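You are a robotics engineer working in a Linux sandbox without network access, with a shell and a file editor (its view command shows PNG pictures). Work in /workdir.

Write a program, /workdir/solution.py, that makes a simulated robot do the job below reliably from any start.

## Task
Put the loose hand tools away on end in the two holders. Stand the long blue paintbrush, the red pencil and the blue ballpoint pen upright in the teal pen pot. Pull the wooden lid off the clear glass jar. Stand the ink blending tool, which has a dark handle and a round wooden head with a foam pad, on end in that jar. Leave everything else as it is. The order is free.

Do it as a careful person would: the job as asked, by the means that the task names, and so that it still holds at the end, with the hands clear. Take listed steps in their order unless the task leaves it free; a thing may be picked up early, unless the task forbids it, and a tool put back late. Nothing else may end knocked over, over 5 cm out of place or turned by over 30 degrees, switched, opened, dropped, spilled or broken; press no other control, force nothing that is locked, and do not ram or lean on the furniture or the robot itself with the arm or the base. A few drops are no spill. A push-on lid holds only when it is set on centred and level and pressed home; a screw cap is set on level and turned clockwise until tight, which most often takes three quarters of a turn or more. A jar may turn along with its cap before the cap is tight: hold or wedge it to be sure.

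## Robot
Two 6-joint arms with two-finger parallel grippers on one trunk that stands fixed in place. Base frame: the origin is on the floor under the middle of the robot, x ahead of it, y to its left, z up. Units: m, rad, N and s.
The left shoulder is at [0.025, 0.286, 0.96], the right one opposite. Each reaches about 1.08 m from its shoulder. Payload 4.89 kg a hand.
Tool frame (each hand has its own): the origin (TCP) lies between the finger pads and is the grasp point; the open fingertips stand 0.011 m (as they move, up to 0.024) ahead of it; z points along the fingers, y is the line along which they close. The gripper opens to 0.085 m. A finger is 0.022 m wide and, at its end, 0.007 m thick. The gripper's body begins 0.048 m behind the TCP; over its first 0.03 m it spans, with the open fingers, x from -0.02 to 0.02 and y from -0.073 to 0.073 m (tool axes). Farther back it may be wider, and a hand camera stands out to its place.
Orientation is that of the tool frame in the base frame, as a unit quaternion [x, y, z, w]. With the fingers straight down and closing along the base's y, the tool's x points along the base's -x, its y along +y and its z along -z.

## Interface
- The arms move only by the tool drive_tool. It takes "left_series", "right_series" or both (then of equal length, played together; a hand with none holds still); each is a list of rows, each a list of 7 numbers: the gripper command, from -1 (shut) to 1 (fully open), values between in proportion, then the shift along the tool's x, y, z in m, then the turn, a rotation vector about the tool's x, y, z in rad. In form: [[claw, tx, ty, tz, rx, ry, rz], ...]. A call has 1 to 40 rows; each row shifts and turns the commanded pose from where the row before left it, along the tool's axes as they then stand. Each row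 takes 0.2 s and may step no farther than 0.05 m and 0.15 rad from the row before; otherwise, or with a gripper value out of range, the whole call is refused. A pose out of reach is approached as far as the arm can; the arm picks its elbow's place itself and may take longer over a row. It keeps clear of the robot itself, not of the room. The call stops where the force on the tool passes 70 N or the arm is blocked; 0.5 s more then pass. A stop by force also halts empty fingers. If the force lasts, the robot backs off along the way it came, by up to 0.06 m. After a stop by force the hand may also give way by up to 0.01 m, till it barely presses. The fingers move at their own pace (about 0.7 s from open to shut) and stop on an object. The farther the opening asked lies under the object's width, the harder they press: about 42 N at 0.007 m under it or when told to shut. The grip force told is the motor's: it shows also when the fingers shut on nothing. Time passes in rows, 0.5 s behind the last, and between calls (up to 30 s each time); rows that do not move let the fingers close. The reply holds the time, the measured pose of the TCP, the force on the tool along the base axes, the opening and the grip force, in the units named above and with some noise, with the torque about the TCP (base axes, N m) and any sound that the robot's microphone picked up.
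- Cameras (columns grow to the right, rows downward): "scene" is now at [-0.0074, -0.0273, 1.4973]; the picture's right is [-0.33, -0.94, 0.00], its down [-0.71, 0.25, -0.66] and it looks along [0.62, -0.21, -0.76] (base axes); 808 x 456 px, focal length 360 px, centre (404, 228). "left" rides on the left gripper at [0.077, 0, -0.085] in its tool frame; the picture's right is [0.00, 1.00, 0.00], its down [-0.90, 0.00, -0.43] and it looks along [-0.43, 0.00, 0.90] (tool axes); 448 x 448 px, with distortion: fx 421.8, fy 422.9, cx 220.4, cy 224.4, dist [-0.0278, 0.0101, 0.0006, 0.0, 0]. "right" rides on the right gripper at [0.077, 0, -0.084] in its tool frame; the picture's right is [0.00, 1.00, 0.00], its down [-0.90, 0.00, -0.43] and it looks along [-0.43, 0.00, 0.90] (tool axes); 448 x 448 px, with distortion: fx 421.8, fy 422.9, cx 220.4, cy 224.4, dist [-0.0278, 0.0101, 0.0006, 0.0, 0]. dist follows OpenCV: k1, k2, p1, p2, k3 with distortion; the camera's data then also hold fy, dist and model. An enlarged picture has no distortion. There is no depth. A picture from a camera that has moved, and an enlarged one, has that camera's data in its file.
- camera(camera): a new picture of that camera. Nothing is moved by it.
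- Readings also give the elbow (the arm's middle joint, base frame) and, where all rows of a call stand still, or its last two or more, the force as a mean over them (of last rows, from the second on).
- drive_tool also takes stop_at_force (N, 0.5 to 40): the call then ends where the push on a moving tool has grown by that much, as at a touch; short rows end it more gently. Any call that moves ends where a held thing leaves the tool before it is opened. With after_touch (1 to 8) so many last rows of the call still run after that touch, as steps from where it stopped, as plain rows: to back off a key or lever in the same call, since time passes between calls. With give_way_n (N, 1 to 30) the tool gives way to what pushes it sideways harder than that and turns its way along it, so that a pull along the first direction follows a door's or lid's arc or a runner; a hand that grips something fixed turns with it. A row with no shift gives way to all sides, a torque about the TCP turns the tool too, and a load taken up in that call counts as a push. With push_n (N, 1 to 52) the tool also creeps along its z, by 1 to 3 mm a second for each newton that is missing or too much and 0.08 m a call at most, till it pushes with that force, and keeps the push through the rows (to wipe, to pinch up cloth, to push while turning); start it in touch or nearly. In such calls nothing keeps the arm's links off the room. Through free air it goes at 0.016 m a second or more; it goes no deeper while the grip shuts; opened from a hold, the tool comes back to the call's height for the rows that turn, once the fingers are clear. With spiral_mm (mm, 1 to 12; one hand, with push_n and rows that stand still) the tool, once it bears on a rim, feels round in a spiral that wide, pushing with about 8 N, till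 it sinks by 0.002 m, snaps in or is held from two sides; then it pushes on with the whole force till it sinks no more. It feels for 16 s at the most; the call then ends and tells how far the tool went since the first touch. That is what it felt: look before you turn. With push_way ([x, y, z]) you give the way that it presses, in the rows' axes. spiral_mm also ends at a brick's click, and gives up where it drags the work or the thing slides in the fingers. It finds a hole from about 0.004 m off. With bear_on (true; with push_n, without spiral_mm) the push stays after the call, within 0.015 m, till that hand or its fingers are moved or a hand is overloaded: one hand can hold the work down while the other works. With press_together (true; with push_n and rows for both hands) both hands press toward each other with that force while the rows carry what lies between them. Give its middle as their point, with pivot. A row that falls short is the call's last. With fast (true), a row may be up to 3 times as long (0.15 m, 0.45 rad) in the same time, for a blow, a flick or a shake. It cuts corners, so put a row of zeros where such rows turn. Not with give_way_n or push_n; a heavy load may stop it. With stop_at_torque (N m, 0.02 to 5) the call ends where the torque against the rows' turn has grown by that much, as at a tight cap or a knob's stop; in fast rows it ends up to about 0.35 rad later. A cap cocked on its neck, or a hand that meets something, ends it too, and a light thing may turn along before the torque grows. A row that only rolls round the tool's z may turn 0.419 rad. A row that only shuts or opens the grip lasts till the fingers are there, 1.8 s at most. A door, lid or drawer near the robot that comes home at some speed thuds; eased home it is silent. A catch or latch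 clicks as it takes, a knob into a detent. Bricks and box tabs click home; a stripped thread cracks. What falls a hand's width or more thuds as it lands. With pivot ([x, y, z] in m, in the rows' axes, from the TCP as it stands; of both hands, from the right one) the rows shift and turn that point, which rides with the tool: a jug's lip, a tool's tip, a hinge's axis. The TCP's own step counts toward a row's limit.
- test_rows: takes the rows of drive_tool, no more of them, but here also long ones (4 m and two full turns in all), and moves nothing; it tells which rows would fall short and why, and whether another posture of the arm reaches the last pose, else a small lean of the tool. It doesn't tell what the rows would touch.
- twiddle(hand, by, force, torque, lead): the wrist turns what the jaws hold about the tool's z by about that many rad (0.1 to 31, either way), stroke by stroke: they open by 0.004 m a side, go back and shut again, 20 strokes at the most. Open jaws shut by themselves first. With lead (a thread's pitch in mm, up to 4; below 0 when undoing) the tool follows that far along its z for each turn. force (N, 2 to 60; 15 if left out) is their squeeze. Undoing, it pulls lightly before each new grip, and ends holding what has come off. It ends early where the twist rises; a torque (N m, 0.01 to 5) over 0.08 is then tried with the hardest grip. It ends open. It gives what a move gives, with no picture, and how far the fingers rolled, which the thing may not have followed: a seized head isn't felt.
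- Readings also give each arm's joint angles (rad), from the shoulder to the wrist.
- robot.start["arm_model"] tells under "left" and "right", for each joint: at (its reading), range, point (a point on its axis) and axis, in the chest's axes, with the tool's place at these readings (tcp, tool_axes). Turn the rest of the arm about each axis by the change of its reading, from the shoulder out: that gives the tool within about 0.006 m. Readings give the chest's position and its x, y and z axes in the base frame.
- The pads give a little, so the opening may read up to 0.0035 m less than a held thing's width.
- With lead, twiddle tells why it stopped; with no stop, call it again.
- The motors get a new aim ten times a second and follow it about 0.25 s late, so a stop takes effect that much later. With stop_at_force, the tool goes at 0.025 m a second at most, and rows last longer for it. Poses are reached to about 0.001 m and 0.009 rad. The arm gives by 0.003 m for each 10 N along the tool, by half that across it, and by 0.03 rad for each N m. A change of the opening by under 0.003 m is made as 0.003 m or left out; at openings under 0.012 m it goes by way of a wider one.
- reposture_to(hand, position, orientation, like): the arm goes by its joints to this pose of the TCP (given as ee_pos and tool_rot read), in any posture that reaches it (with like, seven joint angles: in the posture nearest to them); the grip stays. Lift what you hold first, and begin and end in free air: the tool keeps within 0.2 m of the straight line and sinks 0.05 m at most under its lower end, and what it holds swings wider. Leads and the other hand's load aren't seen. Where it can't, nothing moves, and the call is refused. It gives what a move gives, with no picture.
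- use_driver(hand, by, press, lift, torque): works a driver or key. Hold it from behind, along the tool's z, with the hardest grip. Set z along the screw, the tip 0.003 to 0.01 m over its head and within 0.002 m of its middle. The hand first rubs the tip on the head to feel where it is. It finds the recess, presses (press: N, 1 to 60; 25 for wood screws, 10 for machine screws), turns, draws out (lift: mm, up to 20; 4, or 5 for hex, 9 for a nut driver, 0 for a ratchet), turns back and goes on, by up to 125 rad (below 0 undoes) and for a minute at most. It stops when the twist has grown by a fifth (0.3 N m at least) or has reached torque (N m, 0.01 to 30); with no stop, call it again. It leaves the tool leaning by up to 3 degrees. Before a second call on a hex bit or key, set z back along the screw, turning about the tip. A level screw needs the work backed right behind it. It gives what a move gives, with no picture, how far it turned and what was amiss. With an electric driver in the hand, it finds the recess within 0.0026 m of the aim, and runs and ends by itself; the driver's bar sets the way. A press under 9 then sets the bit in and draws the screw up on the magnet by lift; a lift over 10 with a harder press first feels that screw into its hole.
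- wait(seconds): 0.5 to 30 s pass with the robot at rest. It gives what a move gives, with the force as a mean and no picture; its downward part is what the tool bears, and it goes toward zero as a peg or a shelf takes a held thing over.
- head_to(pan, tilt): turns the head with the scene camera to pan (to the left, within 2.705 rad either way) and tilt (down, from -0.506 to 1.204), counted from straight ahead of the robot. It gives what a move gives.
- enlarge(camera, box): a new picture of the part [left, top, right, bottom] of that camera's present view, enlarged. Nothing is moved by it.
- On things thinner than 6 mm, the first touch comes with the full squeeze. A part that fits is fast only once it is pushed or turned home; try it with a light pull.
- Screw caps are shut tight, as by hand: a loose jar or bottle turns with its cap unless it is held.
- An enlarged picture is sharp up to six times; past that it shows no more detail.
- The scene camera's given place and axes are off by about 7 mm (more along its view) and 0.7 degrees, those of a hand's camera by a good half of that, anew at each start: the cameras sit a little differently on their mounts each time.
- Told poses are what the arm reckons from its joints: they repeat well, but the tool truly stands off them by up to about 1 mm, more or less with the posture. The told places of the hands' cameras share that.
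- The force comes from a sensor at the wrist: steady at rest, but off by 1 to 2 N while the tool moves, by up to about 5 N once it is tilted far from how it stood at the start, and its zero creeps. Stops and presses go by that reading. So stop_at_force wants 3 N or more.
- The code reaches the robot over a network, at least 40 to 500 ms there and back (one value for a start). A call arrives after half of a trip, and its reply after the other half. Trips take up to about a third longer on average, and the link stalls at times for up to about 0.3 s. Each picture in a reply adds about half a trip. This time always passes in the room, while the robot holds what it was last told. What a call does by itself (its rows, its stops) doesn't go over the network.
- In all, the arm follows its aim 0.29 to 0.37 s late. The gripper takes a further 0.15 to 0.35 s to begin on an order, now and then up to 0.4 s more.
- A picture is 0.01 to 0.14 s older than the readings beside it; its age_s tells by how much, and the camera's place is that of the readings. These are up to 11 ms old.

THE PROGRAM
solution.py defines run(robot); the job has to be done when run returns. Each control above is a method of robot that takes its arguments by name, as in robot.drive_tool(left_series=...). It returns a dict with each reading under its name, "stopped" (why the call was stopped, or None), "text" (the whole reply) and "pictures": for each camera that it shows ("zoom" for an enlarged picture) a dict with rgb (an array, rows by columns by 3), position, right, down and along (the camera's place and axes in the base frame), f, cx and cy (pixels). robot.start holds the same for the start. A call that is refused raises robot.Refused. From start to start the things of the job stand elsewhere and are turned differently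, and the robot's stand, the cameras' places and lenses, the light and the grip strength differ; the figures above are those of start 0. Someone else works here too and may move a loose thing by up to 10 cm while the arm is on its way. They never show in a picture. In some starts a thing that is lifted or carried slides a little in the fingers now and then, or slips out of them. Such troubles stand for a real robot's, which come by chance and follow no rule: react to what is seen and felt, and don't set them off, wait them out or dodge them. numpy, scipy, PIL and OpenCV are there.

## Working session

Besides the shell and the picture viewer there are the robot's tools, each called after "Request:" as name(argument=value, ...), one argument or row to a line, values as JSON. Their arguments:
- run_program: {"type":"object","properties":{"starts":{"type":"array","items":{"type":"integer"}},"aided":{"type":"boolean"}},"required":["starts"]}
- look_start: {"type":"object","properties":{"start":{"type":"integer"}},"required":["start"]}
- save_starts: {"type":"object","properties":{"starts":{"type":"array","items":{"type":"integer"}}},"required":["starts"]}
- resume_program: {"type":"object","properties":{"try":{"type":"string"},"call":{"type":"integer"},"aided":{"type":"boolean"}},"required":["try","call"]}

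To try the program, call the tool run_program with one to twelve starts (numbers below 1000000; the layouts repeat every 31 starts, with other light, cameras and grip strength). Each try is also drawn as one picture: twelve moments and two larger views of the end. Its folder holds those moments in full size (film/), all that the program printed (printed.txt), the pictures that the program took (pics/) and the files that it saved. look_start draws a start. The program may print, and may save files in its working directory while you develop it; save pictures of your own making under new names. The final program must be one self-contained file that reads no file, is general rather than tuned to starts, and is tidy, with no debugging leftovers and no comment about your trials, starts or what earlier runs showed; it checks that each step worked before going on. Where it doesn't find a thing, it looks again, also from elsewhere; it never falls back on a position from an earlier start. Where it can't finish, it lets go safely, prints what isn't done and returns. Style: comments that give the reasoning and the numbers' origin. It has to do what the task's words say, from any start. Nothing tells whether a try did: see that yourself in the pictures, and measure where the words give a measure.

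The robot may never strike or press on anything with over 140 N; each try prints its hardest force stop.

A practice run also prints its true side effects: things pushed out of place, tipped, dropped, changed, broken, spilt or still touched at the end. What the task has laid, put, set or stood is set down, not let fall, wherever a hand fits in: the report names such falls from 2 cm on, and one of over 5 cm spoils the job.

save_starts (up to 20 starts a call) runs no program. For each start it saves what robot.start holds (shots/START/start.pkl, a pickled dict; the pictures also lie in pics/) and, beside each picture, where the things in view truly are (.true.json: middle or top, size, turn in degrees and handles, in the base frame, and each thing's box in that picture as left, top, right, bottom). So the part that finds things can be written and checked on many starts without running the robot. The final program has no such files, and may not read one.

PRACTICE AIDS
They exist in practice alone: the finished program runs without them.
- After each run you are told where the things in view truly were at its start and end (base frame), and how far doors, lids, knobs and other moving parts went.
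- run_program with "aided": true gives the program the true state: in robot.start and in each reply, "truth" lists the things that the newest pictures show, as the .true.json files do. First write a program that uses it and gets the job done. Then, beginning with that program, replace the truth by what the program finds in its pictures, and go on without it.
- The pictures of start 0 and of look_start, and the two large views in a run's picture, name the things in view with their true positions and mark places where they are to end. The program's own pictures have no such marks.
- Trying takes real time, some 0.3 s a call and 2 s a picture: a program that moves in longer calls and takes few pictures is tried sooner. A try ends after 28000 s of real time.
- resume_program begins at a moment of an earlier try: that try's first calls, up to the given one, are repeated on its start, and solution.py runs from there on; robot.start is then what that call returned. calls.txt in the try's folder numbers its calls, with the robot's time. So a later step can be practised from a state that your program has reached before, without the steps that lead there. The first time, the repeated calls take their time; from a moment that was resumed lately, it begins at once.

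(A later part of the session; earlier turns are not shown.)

```bash
cd /workdir; cat src/40_vision.py
```

```text
# ---------------------------------------------------------------------------------------------
# Vision. Things are found by laying their known shapes into a picture and scoring the fit.
# ---------------------------------------------------------------------------------------------

import os; PA=float(os.environ.get("PA",1)); NEG=float(os.environ.get("NEG",.012))
WOOD = np.array([190, 143, 86])         # the table's colour in a camera without a cast


def ramp(value, low, high):
    return np.clip((value - low) / (high - low), 0, 1)


def climb(score, start, steps, rounds=14):
    """The peak of a score near a start, by ever finer grids. Returns the place and its score."""
    place, steps = np.array(start, float), np.array(steps, float)
    grid = np.array(list(itertools.product((0, -1, 1, -2, 2), repeat=len(place))))
    for _ in range(rounds):
        scores = score(place + grid * steps)
        best = np.argmax(scores)
        place += grid[best] * steps
        if np.abs(grid[best]).max() < 2:
            steps *= 0.7
    return place, float(scores[best])


def wood_colour(rgb):
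    """The colour of the table in a picture that shows much of it. Nothing else as large is as warm."""
    pixels = rgb[::4, ::4].reshape(-1, 3).astype(float)
    warmth = pixels[:, 0] - pixels[:, 2]
    return np.median(pixels[warmth >= 0.7 * max(np.percentile(warmth, 90), 0)], 0)


class Camera:
    """The geometry of a picture without distortion."""

    def __init__(self, data, shift=(0, 0, 0), turn=(0, 0, 0)):
        """`shift` and `turn` (base axes) correct the place and the axes that the picture tells."""
        self.position = np.add(data["position"], shift)
        self.axes = Rotation.from_rotvec(turn).apply(unit([data["right"], data["down"], data["along"]]))
        self.f, self.centre = data["f"], np.array([data["cx"], data["cy"]])
        self.size = np.array(data["rgb"].shape[1::-1])

    def project(self, points):
        local = (points - self.position) @ self.axes.T
        return self.f * local[..., :2] / np.maximum(local[..., 2:], 1e-3) + self.centre

    def shows(self, points):
        pixels = self.project(points)
        return np.all((pixels >= 1) & (pixels < self.size - 1), -1)

    def pixel_size(self, points):
        return np.linalg.norm(points - self.position, axis=-1) / self.f


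class Picture(Camera):
    """A picture, split into layers that tell from 0 to 1 how well each pixel has a colour."""

    def __init__(self, data, wood, shift=(0, 0, 0), turn=(0, 0, 0)):
        """`wood` is the table's colour in this camera. It takes the camera's colour cast out."""
        super().__init__(data, shift, turn)
        rgb = np.ascontiguousarray(data["rgb"])
        if data.get("dist") is not None:
            ideal = np.array([[self.f, 0, self.centre[0]], [0, self.f, self.centre[1]], [0, 0, 1]])
            lens = ideal.copy()
            lens[1, 1] = data.get("fy", self.f)
            rgb = cv2.undistort(rgb, lens, np.array(data["dist"], float), None, ideal)
        self.rgb = cv2.GaussianBlur((rgb * WOOD / wood).astype(np.float32), (0, 0), 0.7)
        r, g, b = np.moveaxis(self.rgb, -1, 0)

        def over(first, second):
            return (first - second) / (first + second + 20)     # 20 calms the grain in the dark

        # The wood in this very picture sets the scale of brightness, and its hue is the mark for
        # the lid's. Glare adds white, which leaves this hue as it is.
        hue = cv2.GaussianBlur(g - b, (0, 0), 1) / np.maximum(cv2.GaussianBlur(r - b, (0, 0), 1), 10)
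        self.wood = (over(r, b) > 0.2) & (hue > 0.4) & (hue < 0.8) & (r > 110)
        top = self.wood & (r - b > 70)          # the floor is wood too, but duller
        wood_hue, wood_red = (np.median(hue[top]), np.median(r[top])) if top.sum() > 500 else (0.55, WOOD[0])
        self.light = self.rgb.max(-1) / wood_red
        saturation = np.ptp(self.rgb, axis=-1) / (self.rgb.max(-1) + 10)
        teal = 0.4 * np.maximum(g - r, 0)       # the shade in the pot is bluish too, but greener
        blue = ramp(over(b, r), -0.02, 0.12) * ramp(over(b, g + teal), 0.0, 0.07)
        dark = ramp(self.light, 0.55, 0.35)
        self.layers = np.stack([
            blue,
            ramp(hue, 0.42, 0.3) * np.maximum(ramp(over(r, g), 0.2, 0.3), ramp((r - g) / wood_red, 0.13, 0.2)),
            dark,
            ramp(saturation, 0.42, 0.25),
            ramp(over(g, r), 0.02, 0.1) * ramp(over(b, g), 0.1, 0.05) * ramp(g / wood_red, 0.68, 0.55),
            ramp(hue - wood_hue, 0.015, 0.05) * ramp(hue - wood_hue, 0.2, 0.15) * ramp(over(r, b), 0.15, 0.22),
            np.maximum(blue, dark),         # the ink tool's handle looks black where it mirrors the wood
            np.ones_like(r)])

    def sample(self, stack, layer, points):
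        """The values at these points in space, each from its layer of a stack; 0 out of view."""
        pixels = np.rint(self.project(points)).astype(int)
        inside = np.clip(pixels, 0, self.size - 1)
        return stack[layer, inside[..., 1], inside[..., 0]] * np.all(inside == pixels, -1)

    def hide(self, outline):
        """Count what lies within the outline of these points as out of view."""
        hull = cv2.convexHull(np.clip(self.project(outline), -9999, 9999).astype(np.int32))
        for layer in self.layers:
            cv2.fillConvexPoly(layer, hull, 0)

    def erase(self, tool, line):
        """Take a tool's colour out of the picture, so that no other tool is found there."""
        ends = tool.points(line, 2)
        width = (2 * tool.girth + 0.005) / self.pixel_size(ends[1])
        first, last = np.clip(self.project(ends), -9999, 9999).astype(int).tolist()
        for layer in (tool.colour, NAVY):
            cv2.line(self.layers[layer], first, last, 0, int(np.clip(width, 1, 200)))


def rod_stencil(tool, spacing):
    """Each band of colour on the rod's near side and not beside it; the main colour nowhere else."""
    for along in np.arange(spacing / 2 - NEG, tool.length + 0.012, spacing):
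        radius = tool.radius(along)
        layer, weight = next((band[2:] for band in tool.bands if band[0] <= along < band[1]), (None, 0))
        if layer != tool.colour:
            yield along, radius, 0, 0, tool.colour, -1
        for side in (-1, 1) if weight else ():
            yield along, 0.87 * radius, 0.5 * side * radius, 0, layer, weight / 2
            yield along, 0, side * (radius + 0.0025), 0, layer, -weight / 2


def ink_stencil(tool):
    """The round bulb, the neck, and the dark edge of the foam under the light head, from any side."""
    bulb = tool.radius(tool.grip)
    for angle in circle(12):
        across, up = np.sin(angle), np.cos(angle)
        yield tool.grip, 0, (bulb - 0.002) * across, (bulb - 0.002) * up, NAVY, 0.6
        yield tool.grip, 0, bulb / 2 * across, bulb / 2 * up, BLUE, 0.3
        if up > -0.6:
            yield tool.grip, 0, (bulb + 0.003) * across, (bulb + 0.003) * up, NAVY, -1
    for along, side in itertools.product(np.arange(0.036, 0.057, 0.004), (-1, 1)):
        yield along, 0, side * (tool.radius(along) - 0.002), 0, NAVY, 0.5
        yield along, 0, side * (tool.radius(along) + 0.003), 0, NAVY, -0.5
    for angle in np.linspace(-0.9, 0.9, 7):
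        toward, aside = tool.girth * np.cos(angle), tool.girth * np.sin(angle)
        for along, weight in ((0.002, 0.7), (0.0045, 0.7), (0.013, -0.7), (0.02, -0.7)):
            yield along, toward, aside, 0, DARK, weight


@functools.cache
def stencil(tool, spacing):
    """Test points round a tool, each with the layer that it is read from and its weight.

    A point is given by its distances along the tool, out toward the camera, sideways, and square
    to the line of sight toward the tool's top.
    """
    rows = np.array(list(ink_stencil(tool) if tool is INK else rod_stencil(tool, spacing)))
    return rows[:, :4], rows[:, 4].astype(int), rows[:, 5]


def tool_fit(picture, tool, lines, spacing=0.002, part=(-1, 1)):
    """How well the tool is seen on each of these lines; 1 is a perfect match.

    Only the `part` between two distances from its foot counts. What is out of view
    counts a little against a line, so that a whole view beats a glimpse.
    """
    places, layer, weight = stencil(tool, spacing)
    weight = weight * (places[:, 0] > part[0]) * (places[:, 0] < part[1])
    foot, axis = np.broadcast_arrays(lines.foot, lines.axis)
    sight = unit(picture.position - tool.middle(lines))
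    side = unit(np.cross(axis, sight))
    points = foot[..., None, :] + places @ np.stack([axis, np.cross(side, axis), side, np.cross(sight, side)], -2)
    wanted = np.maximum(weight, 0)
    in_view = picture.sample(picture.layers, IN_VIEW, points) @ wanted
    return picture.sample(picture.layers, layer, points) @ weight / (0.7 * in_view + 0.3 * wanted.sum())


def find_lying(picture, tool, low, high):
    """The best line for a tool that lies between two corners of the table, and its score."""
    points = table_grid(low, high, 0.003).reshape(-1, 3) + tool.girth * UP
    seeds = points[picture.sample(picture.layers, tool.colour, points) > 0.5]
    if not len(seeds):
        return None, 0.0
    seeds = seeds[::len(seeds) // 600 + 1]

    # First the direction in which the colour runs on from each seed, as a narrow streak.
    yaws = np.arange(60) * np.pi / 60
    streak = np.linspace(-0.024, 0.024, 9)[:, None, None] * heading(yaws)
    beside = (tool.girth + 0.003) * heading(yaws + np.pi / 2)
    strength = sum(weight * picture.sample(picture.layers, tool.colour,
                                           seeds[:, None, None] + streak + side * beside).mean(1)
                   for side, weight in ((0, 1), (-1, -0.5), (1, -0.5)))
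    picked = []
    for index in np.argsort(-strength.max(1)):
        if len(picked) < 20 and all(flat_distance(seeds[index], seeds[other]) > 0.015 for other in picked):
            picked.append(index)

    # Then the whole tool along each such streak, either way round.
    def score(places, spacing=0.002):
        return tool_fit(picture, tool, tool.lying(on_table(places), places[..., 2]), spacing)

    tries = []
    for index in picked:
        yaw = yaws[np.argmax(strength[index])] + np.add.outer([0, np.pi], [-0.04, 0, 0.04]).reshape(-1, 1)
        middles = seeds[index] + (tool.length / 2 - np.arange(*tool.bands[0][:2], 0.005))[:, None] * heading(yaw)
        middles[..., 2] = yaw
        for places in middles.reshape(2, -1, 3):
            scores = score(places, 0.006)
            tries.append((scores.max(), places[np.argmax(scores)]))
    tries.sort(key=lambda entry: -entry[0])
    place, best = max((climb(score, place, (0.0015, 0.0015, 0.015)) for _, place in tries[:4]),
                      key=lambda entry: entry[1])
    return tool.lying(on_table(place), place[2]), best


def silhouette(picture, centres, bottom, top):
    """The outline of upright cans as the camera sees it, between two heights over the table.

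    Returns points (14 along the base's near side, 6 up, 22 along the top's far side, 6 down), the
    outward direction at each and its share of the outline's length.
    """
    sight = picture.position - centres
    half = np.arccos(np.minimum(CAN_RADIUS / np.linalg.norm(sight[..., :2], axis=-1, keepdims=True), 1))
    near, far, upward = np.linspace(-1, 1, 14), np.linspace(-1, 1, 22), np.linspace(bottom, top, 8)[1:-1]
    ends = half * np.ones(len(upward))
    angles = np.concatenate([half * near, ends, np.pi + (np.pi - half) * far, -ends], -1)
    heights = np.concatenate([0 * near + bottom, upward, 0 * far + top, upward[::-1]])
    points = centres[..., None, :] + CAN_RADIUS * heading(azimuth_of(sight)[..., None] + angles)
    points += heights[:, None] * UP
    outward = np.cross(np.roll(points, -1, -2) - np.roll(points, 1, -2), picture.position - points)
    length = np.linalg.norm(outward, axis=-1)
    return points, unit(outward), length / length.sum(-1, keepdims=True)


def can_fit(picture, centres, layer, bottom, top, sure=None):
    """How well a colour fills the outline of an upright can and ends there.

    If the colour may fade toward the base, it has to show only from the height `sure` up.
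    """
    def mean(points, share):
        return dot(picture.sample(picture.layers, layer, points), share)

    core = centres[..., None, :] + top * UP
    blur = 2 * picture.pixel_size(core)[..., None]          # an edge reaches two pixels to each side
    points, outward, share = silhouette(picture, centres, sure or bottom, top)
    inside = sum(mean(where, share) for where in (points - blur * outward, points - 2 * blur * outward,
                                                  (points + core) / 2))
    points, outward, share = silhouette(picture, centres, bottom, top)
    return inside / 3 - sum(mean(points + out * blur * outward, share) for out in (1, 2)) / 2


def glass_fit(picture, centres):
    """How much of the clear jar's outline is a little darker inside than outside.

    The glass takes 0.1 to 0.4 of the light where it is seen at a glancing angle: at the sides, and
    from above at the rim. The wood's grain steps both ways and so cancels out.
    """
    points, outward, share = silhouette(picture, centres, 0, HEIGHT["jar"])
    steep = unit(picture.position - centres)[..., 2:] ** 4
    share = share * (np.repeat([1, 1.5, 0, 1.5], [14, 6, 22, 6]) + steep * np.repeat([0, 1, 0], [20, 22, 6]))
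    total = 0
    for out, inward in ((0.0015, 0.0015), (0.003, 0.0045)):
        outer, inner = (picture.sample(picture.light[None], 0, points + by * outward) for by in (out, -inward))
        taken = 1 - inner / np.maximum(outer, 0.01)
        total = total + dot(np.clip(taken / 0.12, -1, 1) * ramp(taken, 0.55, 0.4), share)
    return total / (2 * share.sum(-1))


def find_centre(picture, fit, low, high, step=0.004):
    """The point between two corners of the table at which a fit is best, and its score."""
    grid = table_grid(low, high, step)
    scores = np.zeros(grid.shape[:2])
    for row, centres, seen in zip(scores, grid, picture.shows(grid + 0.05 * UP)):
        row[seen] = fit(picture, centres[seen])
    peaks = np.flatnonzero(scores == ndimage.maximum_filter(scores, 7))
    peaks = peaks[np.argsort(-scores.ravel()[peaks])[:3]]
    place, best = max((climb(lambda places: fit(picture, on_table(places)), start[:2], (step / 3, step / 3), 10)
                       for start in grid.reshape(-1, 3)[peaks]), key=lambda entry: entry[1])
    return on_table(place), best


def find_standing(picture, tool, low, high):
    """The best line for a tool that stands on the table between two corners, and its score."""
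    foot, best = find_centre(picture, lambda picture, feet: tool_fit(picture, tool, Line(feet, UP), 0.004), low, high)
    return Line(foot, UP), best


def find_again(picture, tool, line):
    """The line of a tool that is expected on this one, from a view of part of it, and its score."""
    if stands(line):
        return find_standing(picture, tool, line.foot - 0.012, line.foot + 0.012)
    middle, yaw = tool.middle(line), azimuth_of(line.axis)

    def lines(places):
        return tool.lying(middle + places[..., :1] * heading(yaw + np.pi / 2), yaw + places[..., 1])

    places = np.stack(combinations(np.arange(-0.012, 0.0121, 0.002), np.arange(-0.09, 0.1, 0.03)), -1)
    start = places[np.argmax(tool_fit(picture, tool, lines(places)))]
    place, best = climb(lambda places: tool_fit(picture, tool, lines(places)), start, (0.001, 0.01), 8)
    return lines(place), best


def find_held(picture, tool, pose, expected):
    """The line of a held tool in the hand's frame, and its score.

    Between the flat pads it can only slide along them and swing about their closing direction.
    """
    half, tip = tool.girth + 0.012, tip_ahead(2 * tool.radius(tool.grip))
    picture.hide(to_base(pose, np.array(list(itertools.product((-0.013, 0.013), (-half, half), (-0.1, tip + 0.002))))))
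    grip = dot(0.01 * UP - expected.foot, expected.axis)
    across = np.cross([0, 1, 0], expected.axis)

    def local(places):
        slide, shift, swing = np.moveaxis(places[..., None], -2, 0)
        axis = np.cos(swing) * expected.axis + np.sin(swing) * across
        return Line(tool.point(expected, grip) + shift * across - (grip + slide) * axis, axis)

    def fit(places, spacing=0.002):
        return tool_fit(picture, tool, line_to_base(pose, local(places)), spacing, (-1, tool.bands[0][1]))

    def score(places, spacing=0.002):
        # Small slides are likelier. A thin foot is easily missed, and must not pass for a slide up.
        slide, shift = places[..., 0], places[..., 1]
        return fit(places, spacing) - np.maximum(PA * slide, -10 * slide) - 3 * np.abs(shift)

    places = np.stack(combinations(np.arange(-0.016, tool.length - grip + 0.01, 0.004), np.linspace(-0.012, 0.012, 9),
                                   np.linspace(-0.8, 0.8, 65)), -1)
    place, _ = climb(score, places[np.argmax(score(places, 0.006))], (0.002, 0.0015, 0.01))
    return local(place), fit(place)


def find_upright(pictures, tool, centre, expected):
    """The line of a tool that stands in the holder at this centre, and its mean score in the pictures."""
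    height = HEIGHT[tool.holder]
    part = (height, 1) if tool.holder == "pot" else (-1, 1)      # the pot hides the lower part

    def lines(places):
        foot = on_table(centre[:2] + places[..., :2]) + FLOOR * UP
        return Line(foot, unit(on_table(centre[:2] + places[..., 2:]) + height * UP - foot))

    def fit(places, spacing=0.002):
        return np.mean([tool_fit(picture, tool, lines(places), spacing, part) for picture in pictures], 0)

    def score(places, spacing=0.002):
        at_floor, at_rim = np.linalg.norm(places[..., :2], axis=-1), np.linalg.norm(places[..., 2:], axis=-1)
        outside = np.maximum(np.maximum(at_floor, at_rim) - BORE, 0)
        # Of equal fits, take a rod that rests on the rim, and the one nearest to how it was left.
        loose = np.maximum(BORE - tool.girth - 0.003 - at_rim, 0) * (tool.holder == "pot")
        moved = flat_distance(tool.points(lines(places), 2), tool.points(expected, 2)).sum(-1)
        return fit(places, spacing) - 30 * outside - 3 * loose - moved

    feet, tops = (np.arange(-0.036, 0.037, step) for step in (0.009, 0.004))
    places = np.array(list(itertools.product(feet, feet, tops, tops)))
    places = places[np.maximum(np.hypot(*places.T[:2]), np.hypot(*places.T[2:])) < BORE + 0.002]
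    place, _ = climb(score, places[np.argmax(score(places, 0.006))], (0.003, 0.003, 0.0015, 0.0015), 8)
    return lines(place), fit(place)


def grain(picture, grid, seen, fine):
    """The wood's grain on a grid of the table at even contrast, and where there is wood to be seen."""
    pixels = picture.project(grid).astype(np.float32)
    wood = cv2.erode(picture.wood.astype(np.float32), np.ones((7, 7)), borderValue=0)
    seen = seen * cv2.remap(wood, pixels, None, cv2.INTER_NEAREST)
    shade = cv2.remap(np.log(picture.rgb[..., 1:].sum(-1) + 10), pixels, None, cv2.INTER_LINEAR)

    def mean(image, blur):
        return cv2.GaussianBlur(image * seen, (0, 0), blur) / (cv2.GaussianBlur(seen, (0, 0), blur) + 1e-4)

    band = mean(shade, fine) - mean(shade, 4 * fine)
    return np.dstack([band / np.sqrt(mean(band ** 2, 12) + 1e-5), seen])


def find_mount(views, grid):
    """How a hand's camera sits: the shift and the turn (tool axes) that bring the table's grain
    into line in all views, and how well it then agrees, from 0 to 1.

    Each view is a picture, the hand's rotation and a mask of the grid, whose step is 0.001 m.
    """
    told_error = np.array([[0.004], [0.007]])       # m and rad; the unknowns are in these units
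    points = grid[::2, ::2]

    def laid_over(unknowns, grains):
        layers = []
        for (picture, rotation, _), image in zip(views, grains):
            shift, turn = (unknowns.reshape(2, 3) * told_error) @ rotation.T
            rays = (points - picture.position - shift) @ Rotation.from_rotvec(turn).as_matrix()
            told = picture.position + rays * (TABLE - picture.position[2]) / rays[..., 2:]
            cells = ((told - grid[0, 0]) / 0.001)[..., [1, 0]].astype(np.float32)
            layers.append(cv2.remap(image, cells, None, cv2.INTER_LINEAR))
        values, seen = np.moveaxis(layers, -1, 0)
        return values, seen > 0.99

    def agreement(unknowns, grains):
        values, seen = laid_over(unknowns, grains)
        values, pairs = values * seen, np.sum(seen.sum(0) ** 2) - seen.sum()
        return (np.sum(values.sum(0) ** 2) - np.sum(values ** 2)) / (pairs + 1000)

    def differences(unknowns, grains, seen):
        values = laid_over(unknowns, grains)[0]
        # The unknowns themselves are added, to keep near 0 what the views leave open.
        return np.append((values - (values * seen).sum(0) / np.maximum(seen.sum(0), 1))[seen], 4 * unknowns)

    coarse, fine = ([grain(picture, grid, mask, blur) for picture, _, mask in views] for blur in (3, 1.2))
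    starts = [np.array([x, y, 0, 0, 0, 0]) for x, y in itertools.product(np.linspace(-3, 3, 9), repeat=2)]
    unknowns = max(starts, key=lambda start: agreement(start, coarse))
    for grains in [coarse] * 5 + [fine] * 7:                    # steps of Gauss and Newton
        seen = laid_over(unknowns, grains)[1]
        slopes = [(differences(unknowns + step, grains, seen) - differences(unknowns - step, grains, seen)) / 0.1
                  for step in 0.05 * np.eye(6)]
        unknowns = unknowns - np.linalg.lstsq(np.transpose(slopes), differences(unknowns, grains, seen))[0]
    return unknowns.reshape(2, 3) * told_error, agreement(unknowns, fine)
```

```bash
cd /workdir; cat src/30_motion.py src/50_plan.py
```

```text
# ---------------------------------------------------------------------------------------------
# The room as the planner knows it, and the moves through it.
# ---------------------------------------------------------------------------------------------

CLUTTER = 0.05          # the mallet, the tallest thing near the bare strip, is 0.04 m high


def box_gap(beside, above):
    """The signed distance to a solid, from those to its side and to its top."""
    return np.hypot(np.maximum(beside, 0), np.maximum(above, 0)) + np.minimum(np.maximum(beside, above), 0)


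class Room:
    """The table and what stands or lies on it."""

    def __init__(self):
        # The things of the job are on a bare strip between the table's front edge and the craft
        # things behind. Until the survey has measured both, all ahead counts as cluttered table.
        self.edge = self.back = 0.45
        self.cans = {}              # a Can for "pot", "jar" and, once it is off, "lid"
        self.tools = {}             # a Tool and its Line by name

    def inside(self, holder):
        """The names of the tools that stand in a holder."""
        return [name for name, (tool, line) in self.tools.items() if tool.holder == holder and holder in self.cans
                and stands(line) and flat_distance(line.foot, self.cans[holder].centre) < CAN_RADIUS]

    def put_can(self, name, centre, closed=False):
        """Enter a can's place. What stands in it has moved with it."""
        for inside in self.inside(name):
            tool, line = self.tools[inside]
            self.tools[inside] = tool, Line(line.foot + on_table(centre) - self.cans[name].centre, line.axis)
        solid = closed or name == "lid"
        self.cans[name] = Can(on_table(centre), HEIGHT["closed jar" if closed else name], -1 if solid else BORE)

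    def jar_is_open(self):
        return "jar" in self.cans and self.cans["jar"].bore > 0

    def ground_gap(self, centres):
        x, z = centres[..., 0], centres[..., 2] - TABLE
        return np.minimum(box_gap(self.edge - x, z), box_gap(self.back - x, z - CLUTTER))

    def things_gap(self, centres, ignore=()):
        gap = np.full(centres.shape[:-1], 1.0)
        for name, can in self.cans.items():
            if name not in ignore:
                out = flat_distance(centres, can.centre)
                beside = np.maximum(out - CAN_RADIUS, can.bore - out)
                gap = np.minimum(gap, box_gap(beside, centres[..., 2] - TABLE - can.height))
        for name, (tool, line) in self.tools.items():
            if name not in ignore:
                ends = tool.point(line, [tool.girth / 2, tool.length - tool.girth / 2])
                gap = np.minimum(gap, segment_distance(centres, *ends) - tool.girth)
        return gap

    def free_radius(self, points, ignore=()):
        """How far these points of the table are from the borders of the strip and all that is on it."""
        points = on_table(points) + 0.005 * UP
        gap = np.minimum(points[..., 0] - self.edge, self.back - points[..., 0])
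        for name, can in self.cans.items():
            if name not in ignore:
                gap = np.minimum(gap, flat_distance(points, can.centre) - CAN_RADIUS)
        return np.minimum(gap, self.things_gap(points, ignore))

    def region(self, near, reach):
        """The corners of the part within reach of a point where the job's things can be.

        That is the strip, as far to each side as the arms work, and the 0.1 m behind it that
        someone may have moved them to.
        """
        low, high = (self.edge - 0.01, -0.76), (self.back + 0.1, 0.5)
        near = np.clip(near[:2], low, high)
        return np.maximum(near - reach, low), np.minimum(near + reach, high)

    def spots(self, step):
        """A grid of points on the strip, as far to each side as the arms work in comfort."""
        return table_grid((self.edge + 0.05, -0.72), (self.back - 0.04, 0.46), step).reshape(-1, 3)


class Rig:
    """Both arms: their readings, what they hold, and planned moves."""

    ROW_SHIFT, ROW_TURN, MOST_ROWS = 0.045, 0.135, 40     # a tenth under drive_tool's limits
    MARGIN = 0.025                                        # kept to the room on free moves

    def __init__(self, robot, room):
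        self.robot, self.room = robot, room
        self.reading = robot.start
        chest = np.array(robot.start["chest position"])
        self.arms = {hand: Arm(robot.start["arm_model"][hand], chest) for hand in HANDS}
        self.asked = {hand: self.width(hand) for hand in HANDS}       # the opening asked for
        self.load = {hand: np.zeros((0, 4)) for hand in HANDS}        # held thing, as spheres
        self.random = np.random.default_rng(0)

    def pose(self, hand):
        pose = np.eye(4)
        pose[:3, :3] = Rotation.from_quat(self.reading[hand + "_tool_rot"]).as_matrix()
        pose[:3, 3] = self.reading[hand + "_ee_pos"]
        return pose

    def joints(self, hand):
        return np.array(self.reading[hand + "_joint angles"])[[0, 1, 3, 4, 5, 6]]

    def width(self, hand):
        return min(self.reading[hand + "_grip_width"], FULL_OPENING)

    def force(self, hand):
        return np.array(self.reading[hand + "_wrist_force"])

    def body(self, hand, loaded=True):
        """The spheres of an arm as it stands, with or without what it holds."""
        on_tool = np.vstack([gripper_spheres(self.width(hand))] + loaded * [self.load[hand]])
        return self.arms[hand].spheres(self.joints(hand), on_tool)

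    def clearance(self, hand, q, opening=None, load=None, ignore=(), low=False, other=True):
        """The least gap between the arm at these joint angles and anything else.

        `low` is for poses in which the fingers and the load are meant to be at the table.
        """
        load = self.load[hand] if load is None else load
        gripper = gripper_spheres(self.width(hand) if opening is None else opening)
        centres, radii = self.arms[hand].spheres(q, np.vstack([load, gripper]))
        first = len(load) + FINGER_SPHERES if low else 0
        gap = np.min(self.room.things_gap(centres, ignore) - radii, -1)
        gap = np.minimum(gap, (self.room.ground_gap(centres) - radii)[..., first:].min(-1))
        # The head lies within 0.2 m of the base's z, and the shoulders' beam reaches 0.17 m ahead.
        # Only the upper arm comes nearer. The hand has no business under the table top either.
        beam = box_gap(centres[..., 0] - 0.17, centres[..., 2] - 1.0)
        trunk = np.minimum(np.linalg.norm(centres[..., :2], axis=-1) - 0.2, beam) - radii
        on_tool = len(load) + len(gripper)
        gap = np.minimum(gap, np.minimum(trunk[..., :on_tool].min(-1), trunk[..., -WRIST_SPHERES:].min(-1)))
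        gap = np.minimum(gap, centres[..., :on_tool, 2].min(-1) - TABLE + 0.02)
        if other:
            gap = np.minimum(gap, spheres_gap(centres, radii, *self.body(OTHER[hand])))
        return gap

    def assess(self, hand, poses, **how):
        """Joint angles and clearance for poses; the clearance is -1 where out of reach."""
        q, reachable = self.arms[hand].inverse(poses)
        gap = np.full(reachable.shape, -1.0)
        if reachable.any():
            gap[reachable] = self.clearance(hand, q[reachable], **how)
        return q, gap

    def series(self, hand, rows):
        """Rows of shift and turn as the robot takes them, at the opening asked for."""
        claw = float(np.clip(2 * self.asked[hand] / FULL_OPENING - 1, -1, 1))
        return {hand + "_series": [[claw] + [float(value) for value in row] for row in rows]}

    def drive(self, hand, rows, **options):
        """Play rows of shift and turn. Returns why they were stopped, if they were."""
        for first in range(0, len(rows), self.MOST_ROWS):
            self.reading = self.robot.drive_tool(**self.series(hand, rows[first:first + self.MOST_ROWS]), **options)
            if self.reading["stopped"]:
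                return self.reading["stopped"]
        return None

    def follow(self, hand, path, pace=1.0, **options):
        """Go along a path of poses that starts where the hand is, easing in and out."""
        steps = np.linalg.norm(rows_along(path).reshape(-1, 2, 3), axis=-1) / [self.ROW_SHIFT, self.ROW_TURN]
        along = np.concatenate([[0], np.cumsum(steps.max(-1) / pace + 1e-9)])
        weights = [0.3, 0.7] + [1.0] * max(int(np.ceil(along[-1] - 2)), 0) + [0.7, 0.3]
        marks = np.minimum(np.cumsum([0] + weights) / sum(weights), 1) * along[-1]
        poses = np.tile(np.eye(4), (len(marks), 1, 1))
        poses[:, :3, 3] = np.stack([np.interp(marks, along, column) for column in path[:, :3, 3].T], -1)
        poses[:, :3, :3] = Slerp(along, Rotation.from_matrix(path[:, :3, :3]))(marks).as_matrix()
        return self.drive(hand, rows_along(poses), **options)

    def line(self, hand, goal, pace=1.0, **options):
        return self.follow(hand, straight(self.pose(hand), goal), pace, **options)

    def glide(self, hand, goal, pace=0.3):
        """Go straight to a pose where nothing should be in the way."""
        stopped = self.line(hand, goal, pace)
        if stopped:
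            raise Trouble(f"the {hand} arm was stopped: {stopped}")

    def feel(self, hand, goal, last):
        """Go straight toward a pose, creeping over the last stretch. Tells if a touch stopped it.

        The force reading is 2 N off in motion, so 5 N is the least that is surely a touch. A
        stop comes 0.35 s late, which at this creep is 0.002 m.
        """
        way = goal[:3, 3] - self.pose(hand)[:3, 3]
        if np.linalg.norm(way) > last + 0.003 and self.line(hand, shifted(goal, -last * unit(way)), 0.12,
                                                            stop_at_force=7):
            return True
        return bool(self.line(hand, goal, 0.025, stop_at_force=5))

    def grip(self, hand, opening):
        """Drive the fingers toward an opening and return the width that they stop at."""
        self.asked[hand] = opening
        self.drive(hand, np.zeros((2, 6)))
        return self.width(hand)

    def ways(self, hand, start, goal, ignore):
        """Paths of poses between two sets of joint angles that keep clear, the simplest first."""
        arm = self.arms[hand]
        ends = arm.forward(np.array([start, goal]))
        at_ends = self.clearance(hand, np.array([start, goal]), ignore=ignore)

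        def through(*corners):
            return np.vstack([np.linspace(a, b, int(np.abs(b - a).max() / 0.025) + 2)[:-1]
                              for a, b in zip(corners, corners[1:])] + [corners[-1]])

        def clear(*corners, over_table=True):
            q = through(*corners)
            path = arm.forward(q)
            # A load stays over the table if it can, so that a slip does not lose it.
            if len(self.load[hand]) and over_table:
                middle = self.load[hand][:, :3].mean(0)
                if to_base(path, middle)[:, 0].min() < min(self.room.edge + 0.04, *to_base(ends, middle)[:, 0]) - 0.005:
                    return False
            # Close to its ends a path may be as tight as they are.
            gone = np.linalg.norm(path[:, None, :3, 3] - ends[:, :3, 3], axis=-1)
            need = np.minimum(self.MARGIN, np.min(at_ends + 0.15 * gone, axis=1)) - 0.003
            return np.all(self.clearance(hand, q, ignore=ignore) >= need)

        def raised(q, by):
            pose = arm.forward(q)
            inward = unit((arm.base - pose[:3, 3]) * [1, 1, 0])
            vias, reachable = arm.inverse(shifted(pose, by * UP + np.outer([0, 0.05, 0.12], inward)))
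            return list(vias[reachable][:1])

        simple = [[]]
        for by in (0.05, 0.1, 0.16, 0.24):
            first, last = raised(start, by), raised(goal, by)
            simple += [raised((start + goal) / 2, by), first, last, first + last]
        yield from (arm.forward(through(start, *vias, goal)) for vias in simple if clear(start, *vias, goal))

        # Else a tree of clear ways grows from either end, toward chance postures, until they meet.
        trees = [[start]], [[goal]]
        for attempt in range(1500):
            own, other = trees[attempt % 2], trees[1 - attempt % 2]
            target = start + self.random.random() * (goal - start) + self.random.normal(0, 0.3 + attempt / 1500, 6)
            branch = min(own, key=lambda branch: np.linalg.norm(branch[-1] - target))
            node = branch[-1] + self.random.uniform(0.05, 0.6) * unit(target - branch[-1])
            node = np.clip(node, *arm.limits.T)
            check = functools.partial(clear, over_table=attempt < 700)
            if not check(branch[-1], node):
                continue
            own.append(branch + [node])
            meeting = min(other, key=lambda branch: np.linalg.norm(branch[-1] - node))
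            if check(node, meeting[-1]):
                corners = (own[-1] + meeting[::-1])[::1 - 2 * (attempt % 2)]
                short = [0]
                while short[-1] < len(corners) - 1:         # cut the corners that can be cut
                    short.append(next(to for to in range(len(corners) - 1, 0, -1)
                                      if to == short[-1] + 1 or check(corners[short[-1]], corners[to])))
                yield arm.forward(through(*(corners[index] for index in short)))

    def travel(self, hand, goal, pace=1.0, ignore=()):
        """Go to a pose through free air, by the first way that the robot too finds no fault with."""
        arm = self.arms[hand]
        start, (end, reachable) = arm.inverse(self.pose(hand))[0], arm.inverse(goal)
        for path in itertools.islice(self.ways(hand, start, end, ignore), 12 if reachable else 0):
            rows = rows_along(path[np.unique(np.linspace(0, len(path) - 1, self.MOST_ROWS).round().astype(int))])
            if "would fall short" not in self.robot.test_rows(**self.series(hand, rows))["text"]:
                break
        else:
            raise Trouble(f"no clear way for the {hand} arm")
        stopped = self.follow(hand, path, pace)
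        if stopped:
            raise Trouble(f"the {hand} arm was stopped: {stopped}")
        miss = np.linalg.norm(self.pose(hand)[:3, 3] - goal[:3, 3])
        if miss > 0.02:
            raise Trouble(f"the {hand} arm fell {miss:.2f} m short")

    def park(self, hand):
        """Go to the side, where the arm is out of the head's view and the other arm's way."""
        side = self.arms[hand].side
        goal = reaching(np.array([0.53, side * 0.49, 1.1]), np.pi + side * 0.4)
        if np.abs(self.pose(hand) - goal).max() > 0.04:
            self.travel(hand, goal)

    def park_both(self):
        """The arm that is in the other's way goes first."""
        try:
            self.park("left")
        except Trouble:
            self.park("right")
            self.park("left")
        self.park("right")

    def draw_clear(self, hand):
        """Go a short straight way, up or back along the fingers, whichever keeps clearest."""
< truncated lines 287-450 >
...      else:
            roll, index = combinations(circle(24), np.arange(12))
            foot, lean, cost = (values[index] for values in self.leanings(tool))
        down = holding(Line(foot, UP), held, roll)
        leaned = turned(down, lean, foot)
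        inside = map(self.room.tools.get, self.room.inside(tool.holder))
        tops = [other.point(line, other.length)[2] for other, line in inside]
        above = shifted(down, (max([TABLE + holder.height] + tops) + 0.025 - TABLE) * UP)
        away = shifted(down, TAKE_RUN * UP) if tool.holder == "jar" else backed(leaned, TAKE_RUN)
        halfway = shifted(down, (above - down)[:, :3, 3] / 2)
        # Once the tool is in the hand, a little swing must not spoil the plan: the spheres are 0.002 m too fat.
        cost = cost + self.rate(hand, [above, halfway, down, leaned, away], 0.001 if near is None else -0.002,
                                load=BETWEEN_PADS, opening=release_opening(tool), ignore=[tool.name], other=False)
        if near is not None:
            cost = cost + self.effort(hand, above, near)
        best = choice if choice is not None and cost[choice] < cost.min() + 0.6 + self.whim else np.argmin(cost)
        return Insertion(cost[best], above[best], down[best], leaned[best], away[best], best)

    def free_lines(self, tool, heights, rises):
        """Lines over the bare strip, with the foot at these heights and rising at these angles."""
        spots = self.room.spots(0.05)
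        index, yaw, height, rise = combinations(np.arange(len(spots)), circle(12), heights, rises)
        axis = np.cos(rise)[:, None] * heading(yaw) + np.sin(rise)[:, None] * UP
        foot = spots[index] - tool.length / 2 * axis * [1, 1, 0] + (tool.girth + height)[:, None] * UP
        points = tool.points(Line(foot, axis), 6)
        free = np.all(self.room.things_gap(points, [tool.name]) > tool.girth + 0.02, -1)
        free &= np.all((points[..., 0] > self.room.edge + 0.04) & (points[..., 0] < self.room.back), -1)
        return part_of(Line(foot, axis), free)

    def rate_round(self, hand, tool, along, stages, **how):
        """The cost of moves with the open fingers round a tool, wherever the other arm is."""
        return self.rate(hand, stages, opening=working_opening(tool, along), load=EMPTY, ignore=[tool.name],
                         other=False, **how)

    def pinches(self, tool, line):
        """The ways to pick a lying tool up, each with its cost, the cheapest first."""
        options = []
        for pinch in itertools.starmap(Pinch, itertools.product(HANDS, tool.pinches, TILTS, (1, -1))):
            pose = pick_pose(tool, line, pinch)
            cost = self.rate_round(pinch.hand, tool, pinch.along, [shifted(pose, HOVER * UP), pose], low=True)
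            if np.isfinite(cost):
                options.append((cost + abs(pinch.tilt) + 15 * abs(pinch.along - tool.pinches[0]), pinch))
        return sorted(options)

    def takings(self, hand, tool, lines, rolls):
        """The ways to take a tool deep from these lines and on to its holder, each with its poses and costs."""
        options = []
        for hold in (deep_hold(tool, slant) for slant in tool.slants):
            onward = self.insertion(hand, tool, hold).cost
            for roll in rolls if np.isfinite(onward) else ():
                poses = holding(lines, hold, roll)
                cost = self.rate_round(hand, tool, tool.grip, [backed(poses, TAKE_RUN), poses])
                # The pen lies with its clip to the side, and a pad that bears on the clip holds it badly.
                cost = cost + 1.5 * (tool is PEN) * np.cos(roll) ** 2
                options.append((Taking(hand, hold, roll), poses, onward + cost))
        return options

    def way_out(self, tool, line):
        """The shift that draws a standing tool clear: along its axis, and over the rim if it is in its holder."""
        rise = 0.025 + HEIGHT[tool.holder] * (tool.name in self.room.inside(tool.holder))
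        return rise * line.axis / line.axis[2] + 0.005 * UP

    def taking(self, tool, line):
        """How to take a standing tool, or None."""
        options = []
        for hand in HANDS:
            for taking, pose, cost in self.takings(hand, tool, line, circle(12)):
                stages = [pose, shifted(pose, self.way_out(tool, line))]
                options.append((cost + self.rate_round(hand, tool, tool.grip, stages), taking))
        cost, taking = min(options, key=lambda option: option[0], default=(np.inf, None))
        return taking if np.isfinite(cost) else None

    def offers(self, tool, line, pinch, lines):
        """The poses in which a hand offers a tool on these lines, and the costs; a slip would drop it from there."""
        pick, middles = pick_pose(tool, line, pinch), tool.middle(lines)
        poses = holding(lines, line_to_local(pick, line), np.pi * (pinch.flip < 0))
        way = 1.5 * flat_distance(middles, tool.middle(line)) + 2.5 * self.effort(pinch.hand, poses, pick)
        return poses, (self.rate_round(pinch.hand, tool, pinch.along, [backed(poses, HOVER), poses])
                       + way + 4 * (middles[:, 2] - TABLE))

    def handover(self, tool, line):
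        """How one hand picks a lying tool up and the other takes it from there, or None.

        The table leaves the fingertips only 0.003 m of a rod to pinch, too little for a safe
        carry. So that grip is used for a short, low way, and the other hand's deep one for the rest.
        """
        lines = self.free_lines(tool, (0.035, 0.09), (0.0, 0.4, 0.8))
        pinches = [(cost, pinch) for cost, pinch in self.pinches(tool, line) if tool.grip - pinch.along > 0.05]
        best = np.inf, None
        for giver in HANDS:
            own = [(cost, pinch) for cost, pinch in pinches if pinch.hand == giver][:8]
            options = self.takings(OTHER[giver], tool, lines, circle(4)) if own else []
            if not options:
                continue
            takings, takes, take_costs = zip(*options)
            offers, offer_costs = zip(*(self.offers(tool, line, pinch, lines) for _, pinch in own))
            offers, takes = np.array(offers), np.array(takes)
            costs = (np.array([[cost] for cost, _ in own]) + offer_costs)[:, None] + take_costs
            # Last, the two arms have to keep clear of each other.
            order = np.argsort(costs, axis=None)[:min(np.isfinite(costs).sum(), 6000)]
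            for start in range(0, len(order), 300):
                giving, taking, index = np.unravel_index(order[start:start + 300], costs.shape)
                total = costs[giving, taking, index]
                if total[0] >= best[0]:
                    break
                offer, take = offers[giving, index], takes[taking, index]
                gap = self.between_arms(giver, [offer, backed(offer, HOVER)], [take, backed(take, TAKE_RUN)],
                                        working_opening(tool, tool.pinches[0]))
                total = np.where(gap > 0.008, total + np.clip(1 - gap / 0.03, 0, 1) ** 2, np.inf)
                pick = np.argmin(total)
                if total[pick] < best[0]:
                    best = total[pick], Handover(own[giving[pick]][1], offer[pick], takings[taking[pick]])
        return best[1]

    def laying(self, hand, tool, held):
        """A pose that lays a held tool on a free part of the table, in both hands' reach, or None."""
        lines = self.free_lines(tool, (0.0,), (0.0, 0.25, 0.6, 1.0, np.pi / 2))
        rise = lines.axis[:, 2] * ((lines.axis[:, 2] < 0.99) | (tool is not INK))       # it stands by itself
        crowding = np.clip(1 - self.room.free_radius(tool.points(lines, 6)).min(-1) / 0.08, 0, 1)
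        poses = np.concatenate([holding(lines, held, roll) for roll in (0, np.pi)])
        aside = np.abs(tool.middle(lines)[:, 1])
        cost = (np.tile(4 * rise + 2 * crowding + aside, 2) + 2.5 * self.effort(hand, poses)
                + self.rate(hand, [shifted(poses, HOVER * UP), poses], low=True))
        return poses[np.argmin(cost)] if np.isfinite(cost).any() else None

    def top_grips(self, hand, centre, what):
        """Poses that take the jar or its lid from above, and their costs, the cheapest first."""
        azimuth, tilt, flip = combinations(circle(18), (0.0, 0.25, 0.5), (1, -1))
        poses = can_pose(centre, what, azimuth, tilt, flip)
        cost = self.rate_top(hand, poses) + tilt + np.where((tilt == 0) & (flip == -1), np.inf, 0)
        order = [index for index in np.argsort(cost) if np.isfinite(cost[index])]
        return poses[order], cost[order]

    def rate_top(self, hand, poses):
        return self.rate(hand, [backed(poses, 0.085), shifted(poses, PULL * UP), poses],
                         opening=FULL_OPENING, load=EMPTY, ignore=["jar"], other=False)

    def jar_way(self, hand, grip, start, goal):
        """The points of the cheapest low way for the jar, which keeps its turn, or None."""
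        if flat_distance(start, goal) < 0.001:
            return [start]
        step, own = 0.0125, ["jar"] + self.room.inside("jar")
        points = np.vstack([start, goal, table_grid(*self.room.region(start, np.inf), step).reshape(-1, 3)])
        rods = [name for name, (tool, line) in self.room.tools.items() if tool is not INK and not stands(line)]
        room = np.minimum(self.room.free_radius(points, own + rods),
                          self.room.things_gap(points + (HEIGHT["jar"] + LIFT) * UP, own)) - CAN_RADIUS
        # Close to its ends the way may be as tight as they are.
        need = np.min(room[:2] - 0.002 + 0.15 * flat_distance(points[:, None], points[:2]), 1)
        usable = room >= np.minimum(need, 0.012)
        points, room = points[usable], room[usable]
        over_rods = self.room.free_radius(points, own) - CAN_RADIUS < np.minimum(room, 0.01)
        cost = 1 + over_rods + 3 * np.clip(1 - room / 0.04, 0, 2) ** 2 + self.rate(
            hand, [shifted(grip, points - start + LIFT * UP)], opening=FULL_OPENING, load=EMPTY, ignore=own, other=False)
        pairs = spatial.KDTree(points).query_pairs(2.3 * step, output_type="ndarray").T
        graph = sparse.coo_matrix((flat_distance(*points[pairs]) * cost[pairs].sum(0) + 1e-9, pairs), (len(points),) * 2)
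        _, onward = dijkstra(graph, directed=False, indices=1, return_predecessors=True)
        way = [0]
        while onward[way[-1]] >= 0:
            way.append(onward[way[-1]])
        return list(points[way]) if way[-1] == 1 else None

    def opening(self):
        """How to open the jar: one hand takes the lid from above, the other the glass from the side.

        If both cannot get at it where it stands, the upper hand first carries it between them.
        """
        home = self.room.cans["jar"].centre
        spots = self.room.spots(0.025)
        room = self.room.free_radius(spots, ["jar"]) - CAN_RADIUS
        spots, room = np.vstack([home, spots[room > 0.015]]), np.append(1, room[room > 0.015])
        carrying = np.where(np.arange(len(spots)), 0.6, 0) + flat_distance(spots, home) + np.clip(1 - room / 0.04, 0, 1) / 2
        index, azimuth, tilt = combinations(np.arange(len(spots)), circle(24), (1.31, 1.2))
        sides = backed(reaching(spots[index] + 0.047 * UP, azimuth, tilt), 0.005)
        best = np.inf, None
        for top_hand in HANDS:
            side_hand = OTHER[top_hand]
            grips, grip_cost = self.top_grips(top_hand, home, "lid")
            if not len(grips):
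                continue
            costs = carrying[index] + self.rate(side_hand, [backed(sides, SIDE_RUN), sides],
                                                opening=FULL_OPENING, ignore=["jar"], other=False)
            for choice in np.argsort(costs)[:150]:
                if costs[choice] + grip_cost[0] >= best[0]:
                    break
                spot, side = spots[index[choice]], sides[choice]
                tops = shifted(grips, spot - home)
                gap = self.between_arms(top_hand, [tops, shifted(tops, PULL * UP)], [side, backed(side, SIDE_RUN)])
                total = costs[choice] + grip_cost + self.rate_top(top_hand, tops) + np.clip(1 - gap / 0.03, 0, 1) ** 2
                total[gap < 0.004] = np.inf
                pick = np.argmin(total)
                way = self.jar_way(top_hand, grips[pick], home, spot) if total[pick] < best[0] else None
                if way:
                    best = total[pick], Opening(top_hand, grips[pick], way, side)
        return best[1]

    def between_arms(self, hand, stages, other_stages, opening=FULL_OPENING):
        """The least gap between the arms, each in any of its stages, for stacks of such moves."""
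        def body(name, poses):
            arm = self.rig.arms[name]
            centres, radii = arm.spheres(arm.inverse(np.stack(poses, -3))[0], gripper_spheres(opening))
            return centres.reshape(*centres.shape[:-3], -1, 3), np.tile(radii, len(poses))

        return spheres_gap(*body(hand, stages), *body(OTHER[hand], other_stages))

    def lid_rest(self, hand, grip, start, keep_free):
        """A pose for laying the lid on the table, well away from all else, or None.

        `grip` is the hand's pose when the lid is on the jar at `start`.
        """
        spots = self.room.spots(0.03)
        room = np.minimum(self.room.free_radius(spots), self.room.things_gap(spots + 0.005 * UP) - 0.01)
        apart = self.room.things_gap(spots + 0.005 * UP)
        for a, b in zip(keep_free, keep_free[1:]):
            lane = segment_distance(spots, a, b) - CAN_RADIUS
            room, apart = np.minimum(room, lane), np.minimum(apart, lane)
        usable = np.flatnonzero(room > CAN_RADIUS + 0.012)
        index, turn = combinations(usable, (0, -0.7, 0.7, -1.4, 1.4))
        drop = HEIGHT["closed jar"] - HEIGHT["lid"]
        poses = shifted(turned(grip, turn[:, None] * UP, start), spots[index] - start - drop * UP)
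        cost = (self.rate(hand, [shifted(poses, 0.06 * UP), poses], low=True, opening=FULL_OPENING, load=EMPTY)
                + 3 * np.clip(1 - apart[index] / 0.14, 0, 1) ** 2 + 2.5 * flat_distance(spots[index], start)
                + 0.1 * np.abs(turn))
        return poses[np.argmin(cost)] if np.isfinite(cost).any() else None

    def jar_move(self, start, goal):
        """The hand, its grip and the way for carrying the jar, or None."""
        options = []
        for hand in HANDS:
            grips, cost = self.top_grips(hand, start, "jar" if self.room.jar_is_open() else "lid")
            if len(grips):
                cost = cost + self.rate_top(hand, shifted(grips, goal - start)) + self.effort(hand, grips)
                options += [(cost[index], hand, grips[index]) for index in np.flatnonzero(np.isfinite(cost))]
        for _, hand, grip in sorted(options, key=lambda option: option[0])[:20]:
            way = self.jar_way(hand, grip, start, goal)
            if way:
                return hand, grip, way
        return None
```

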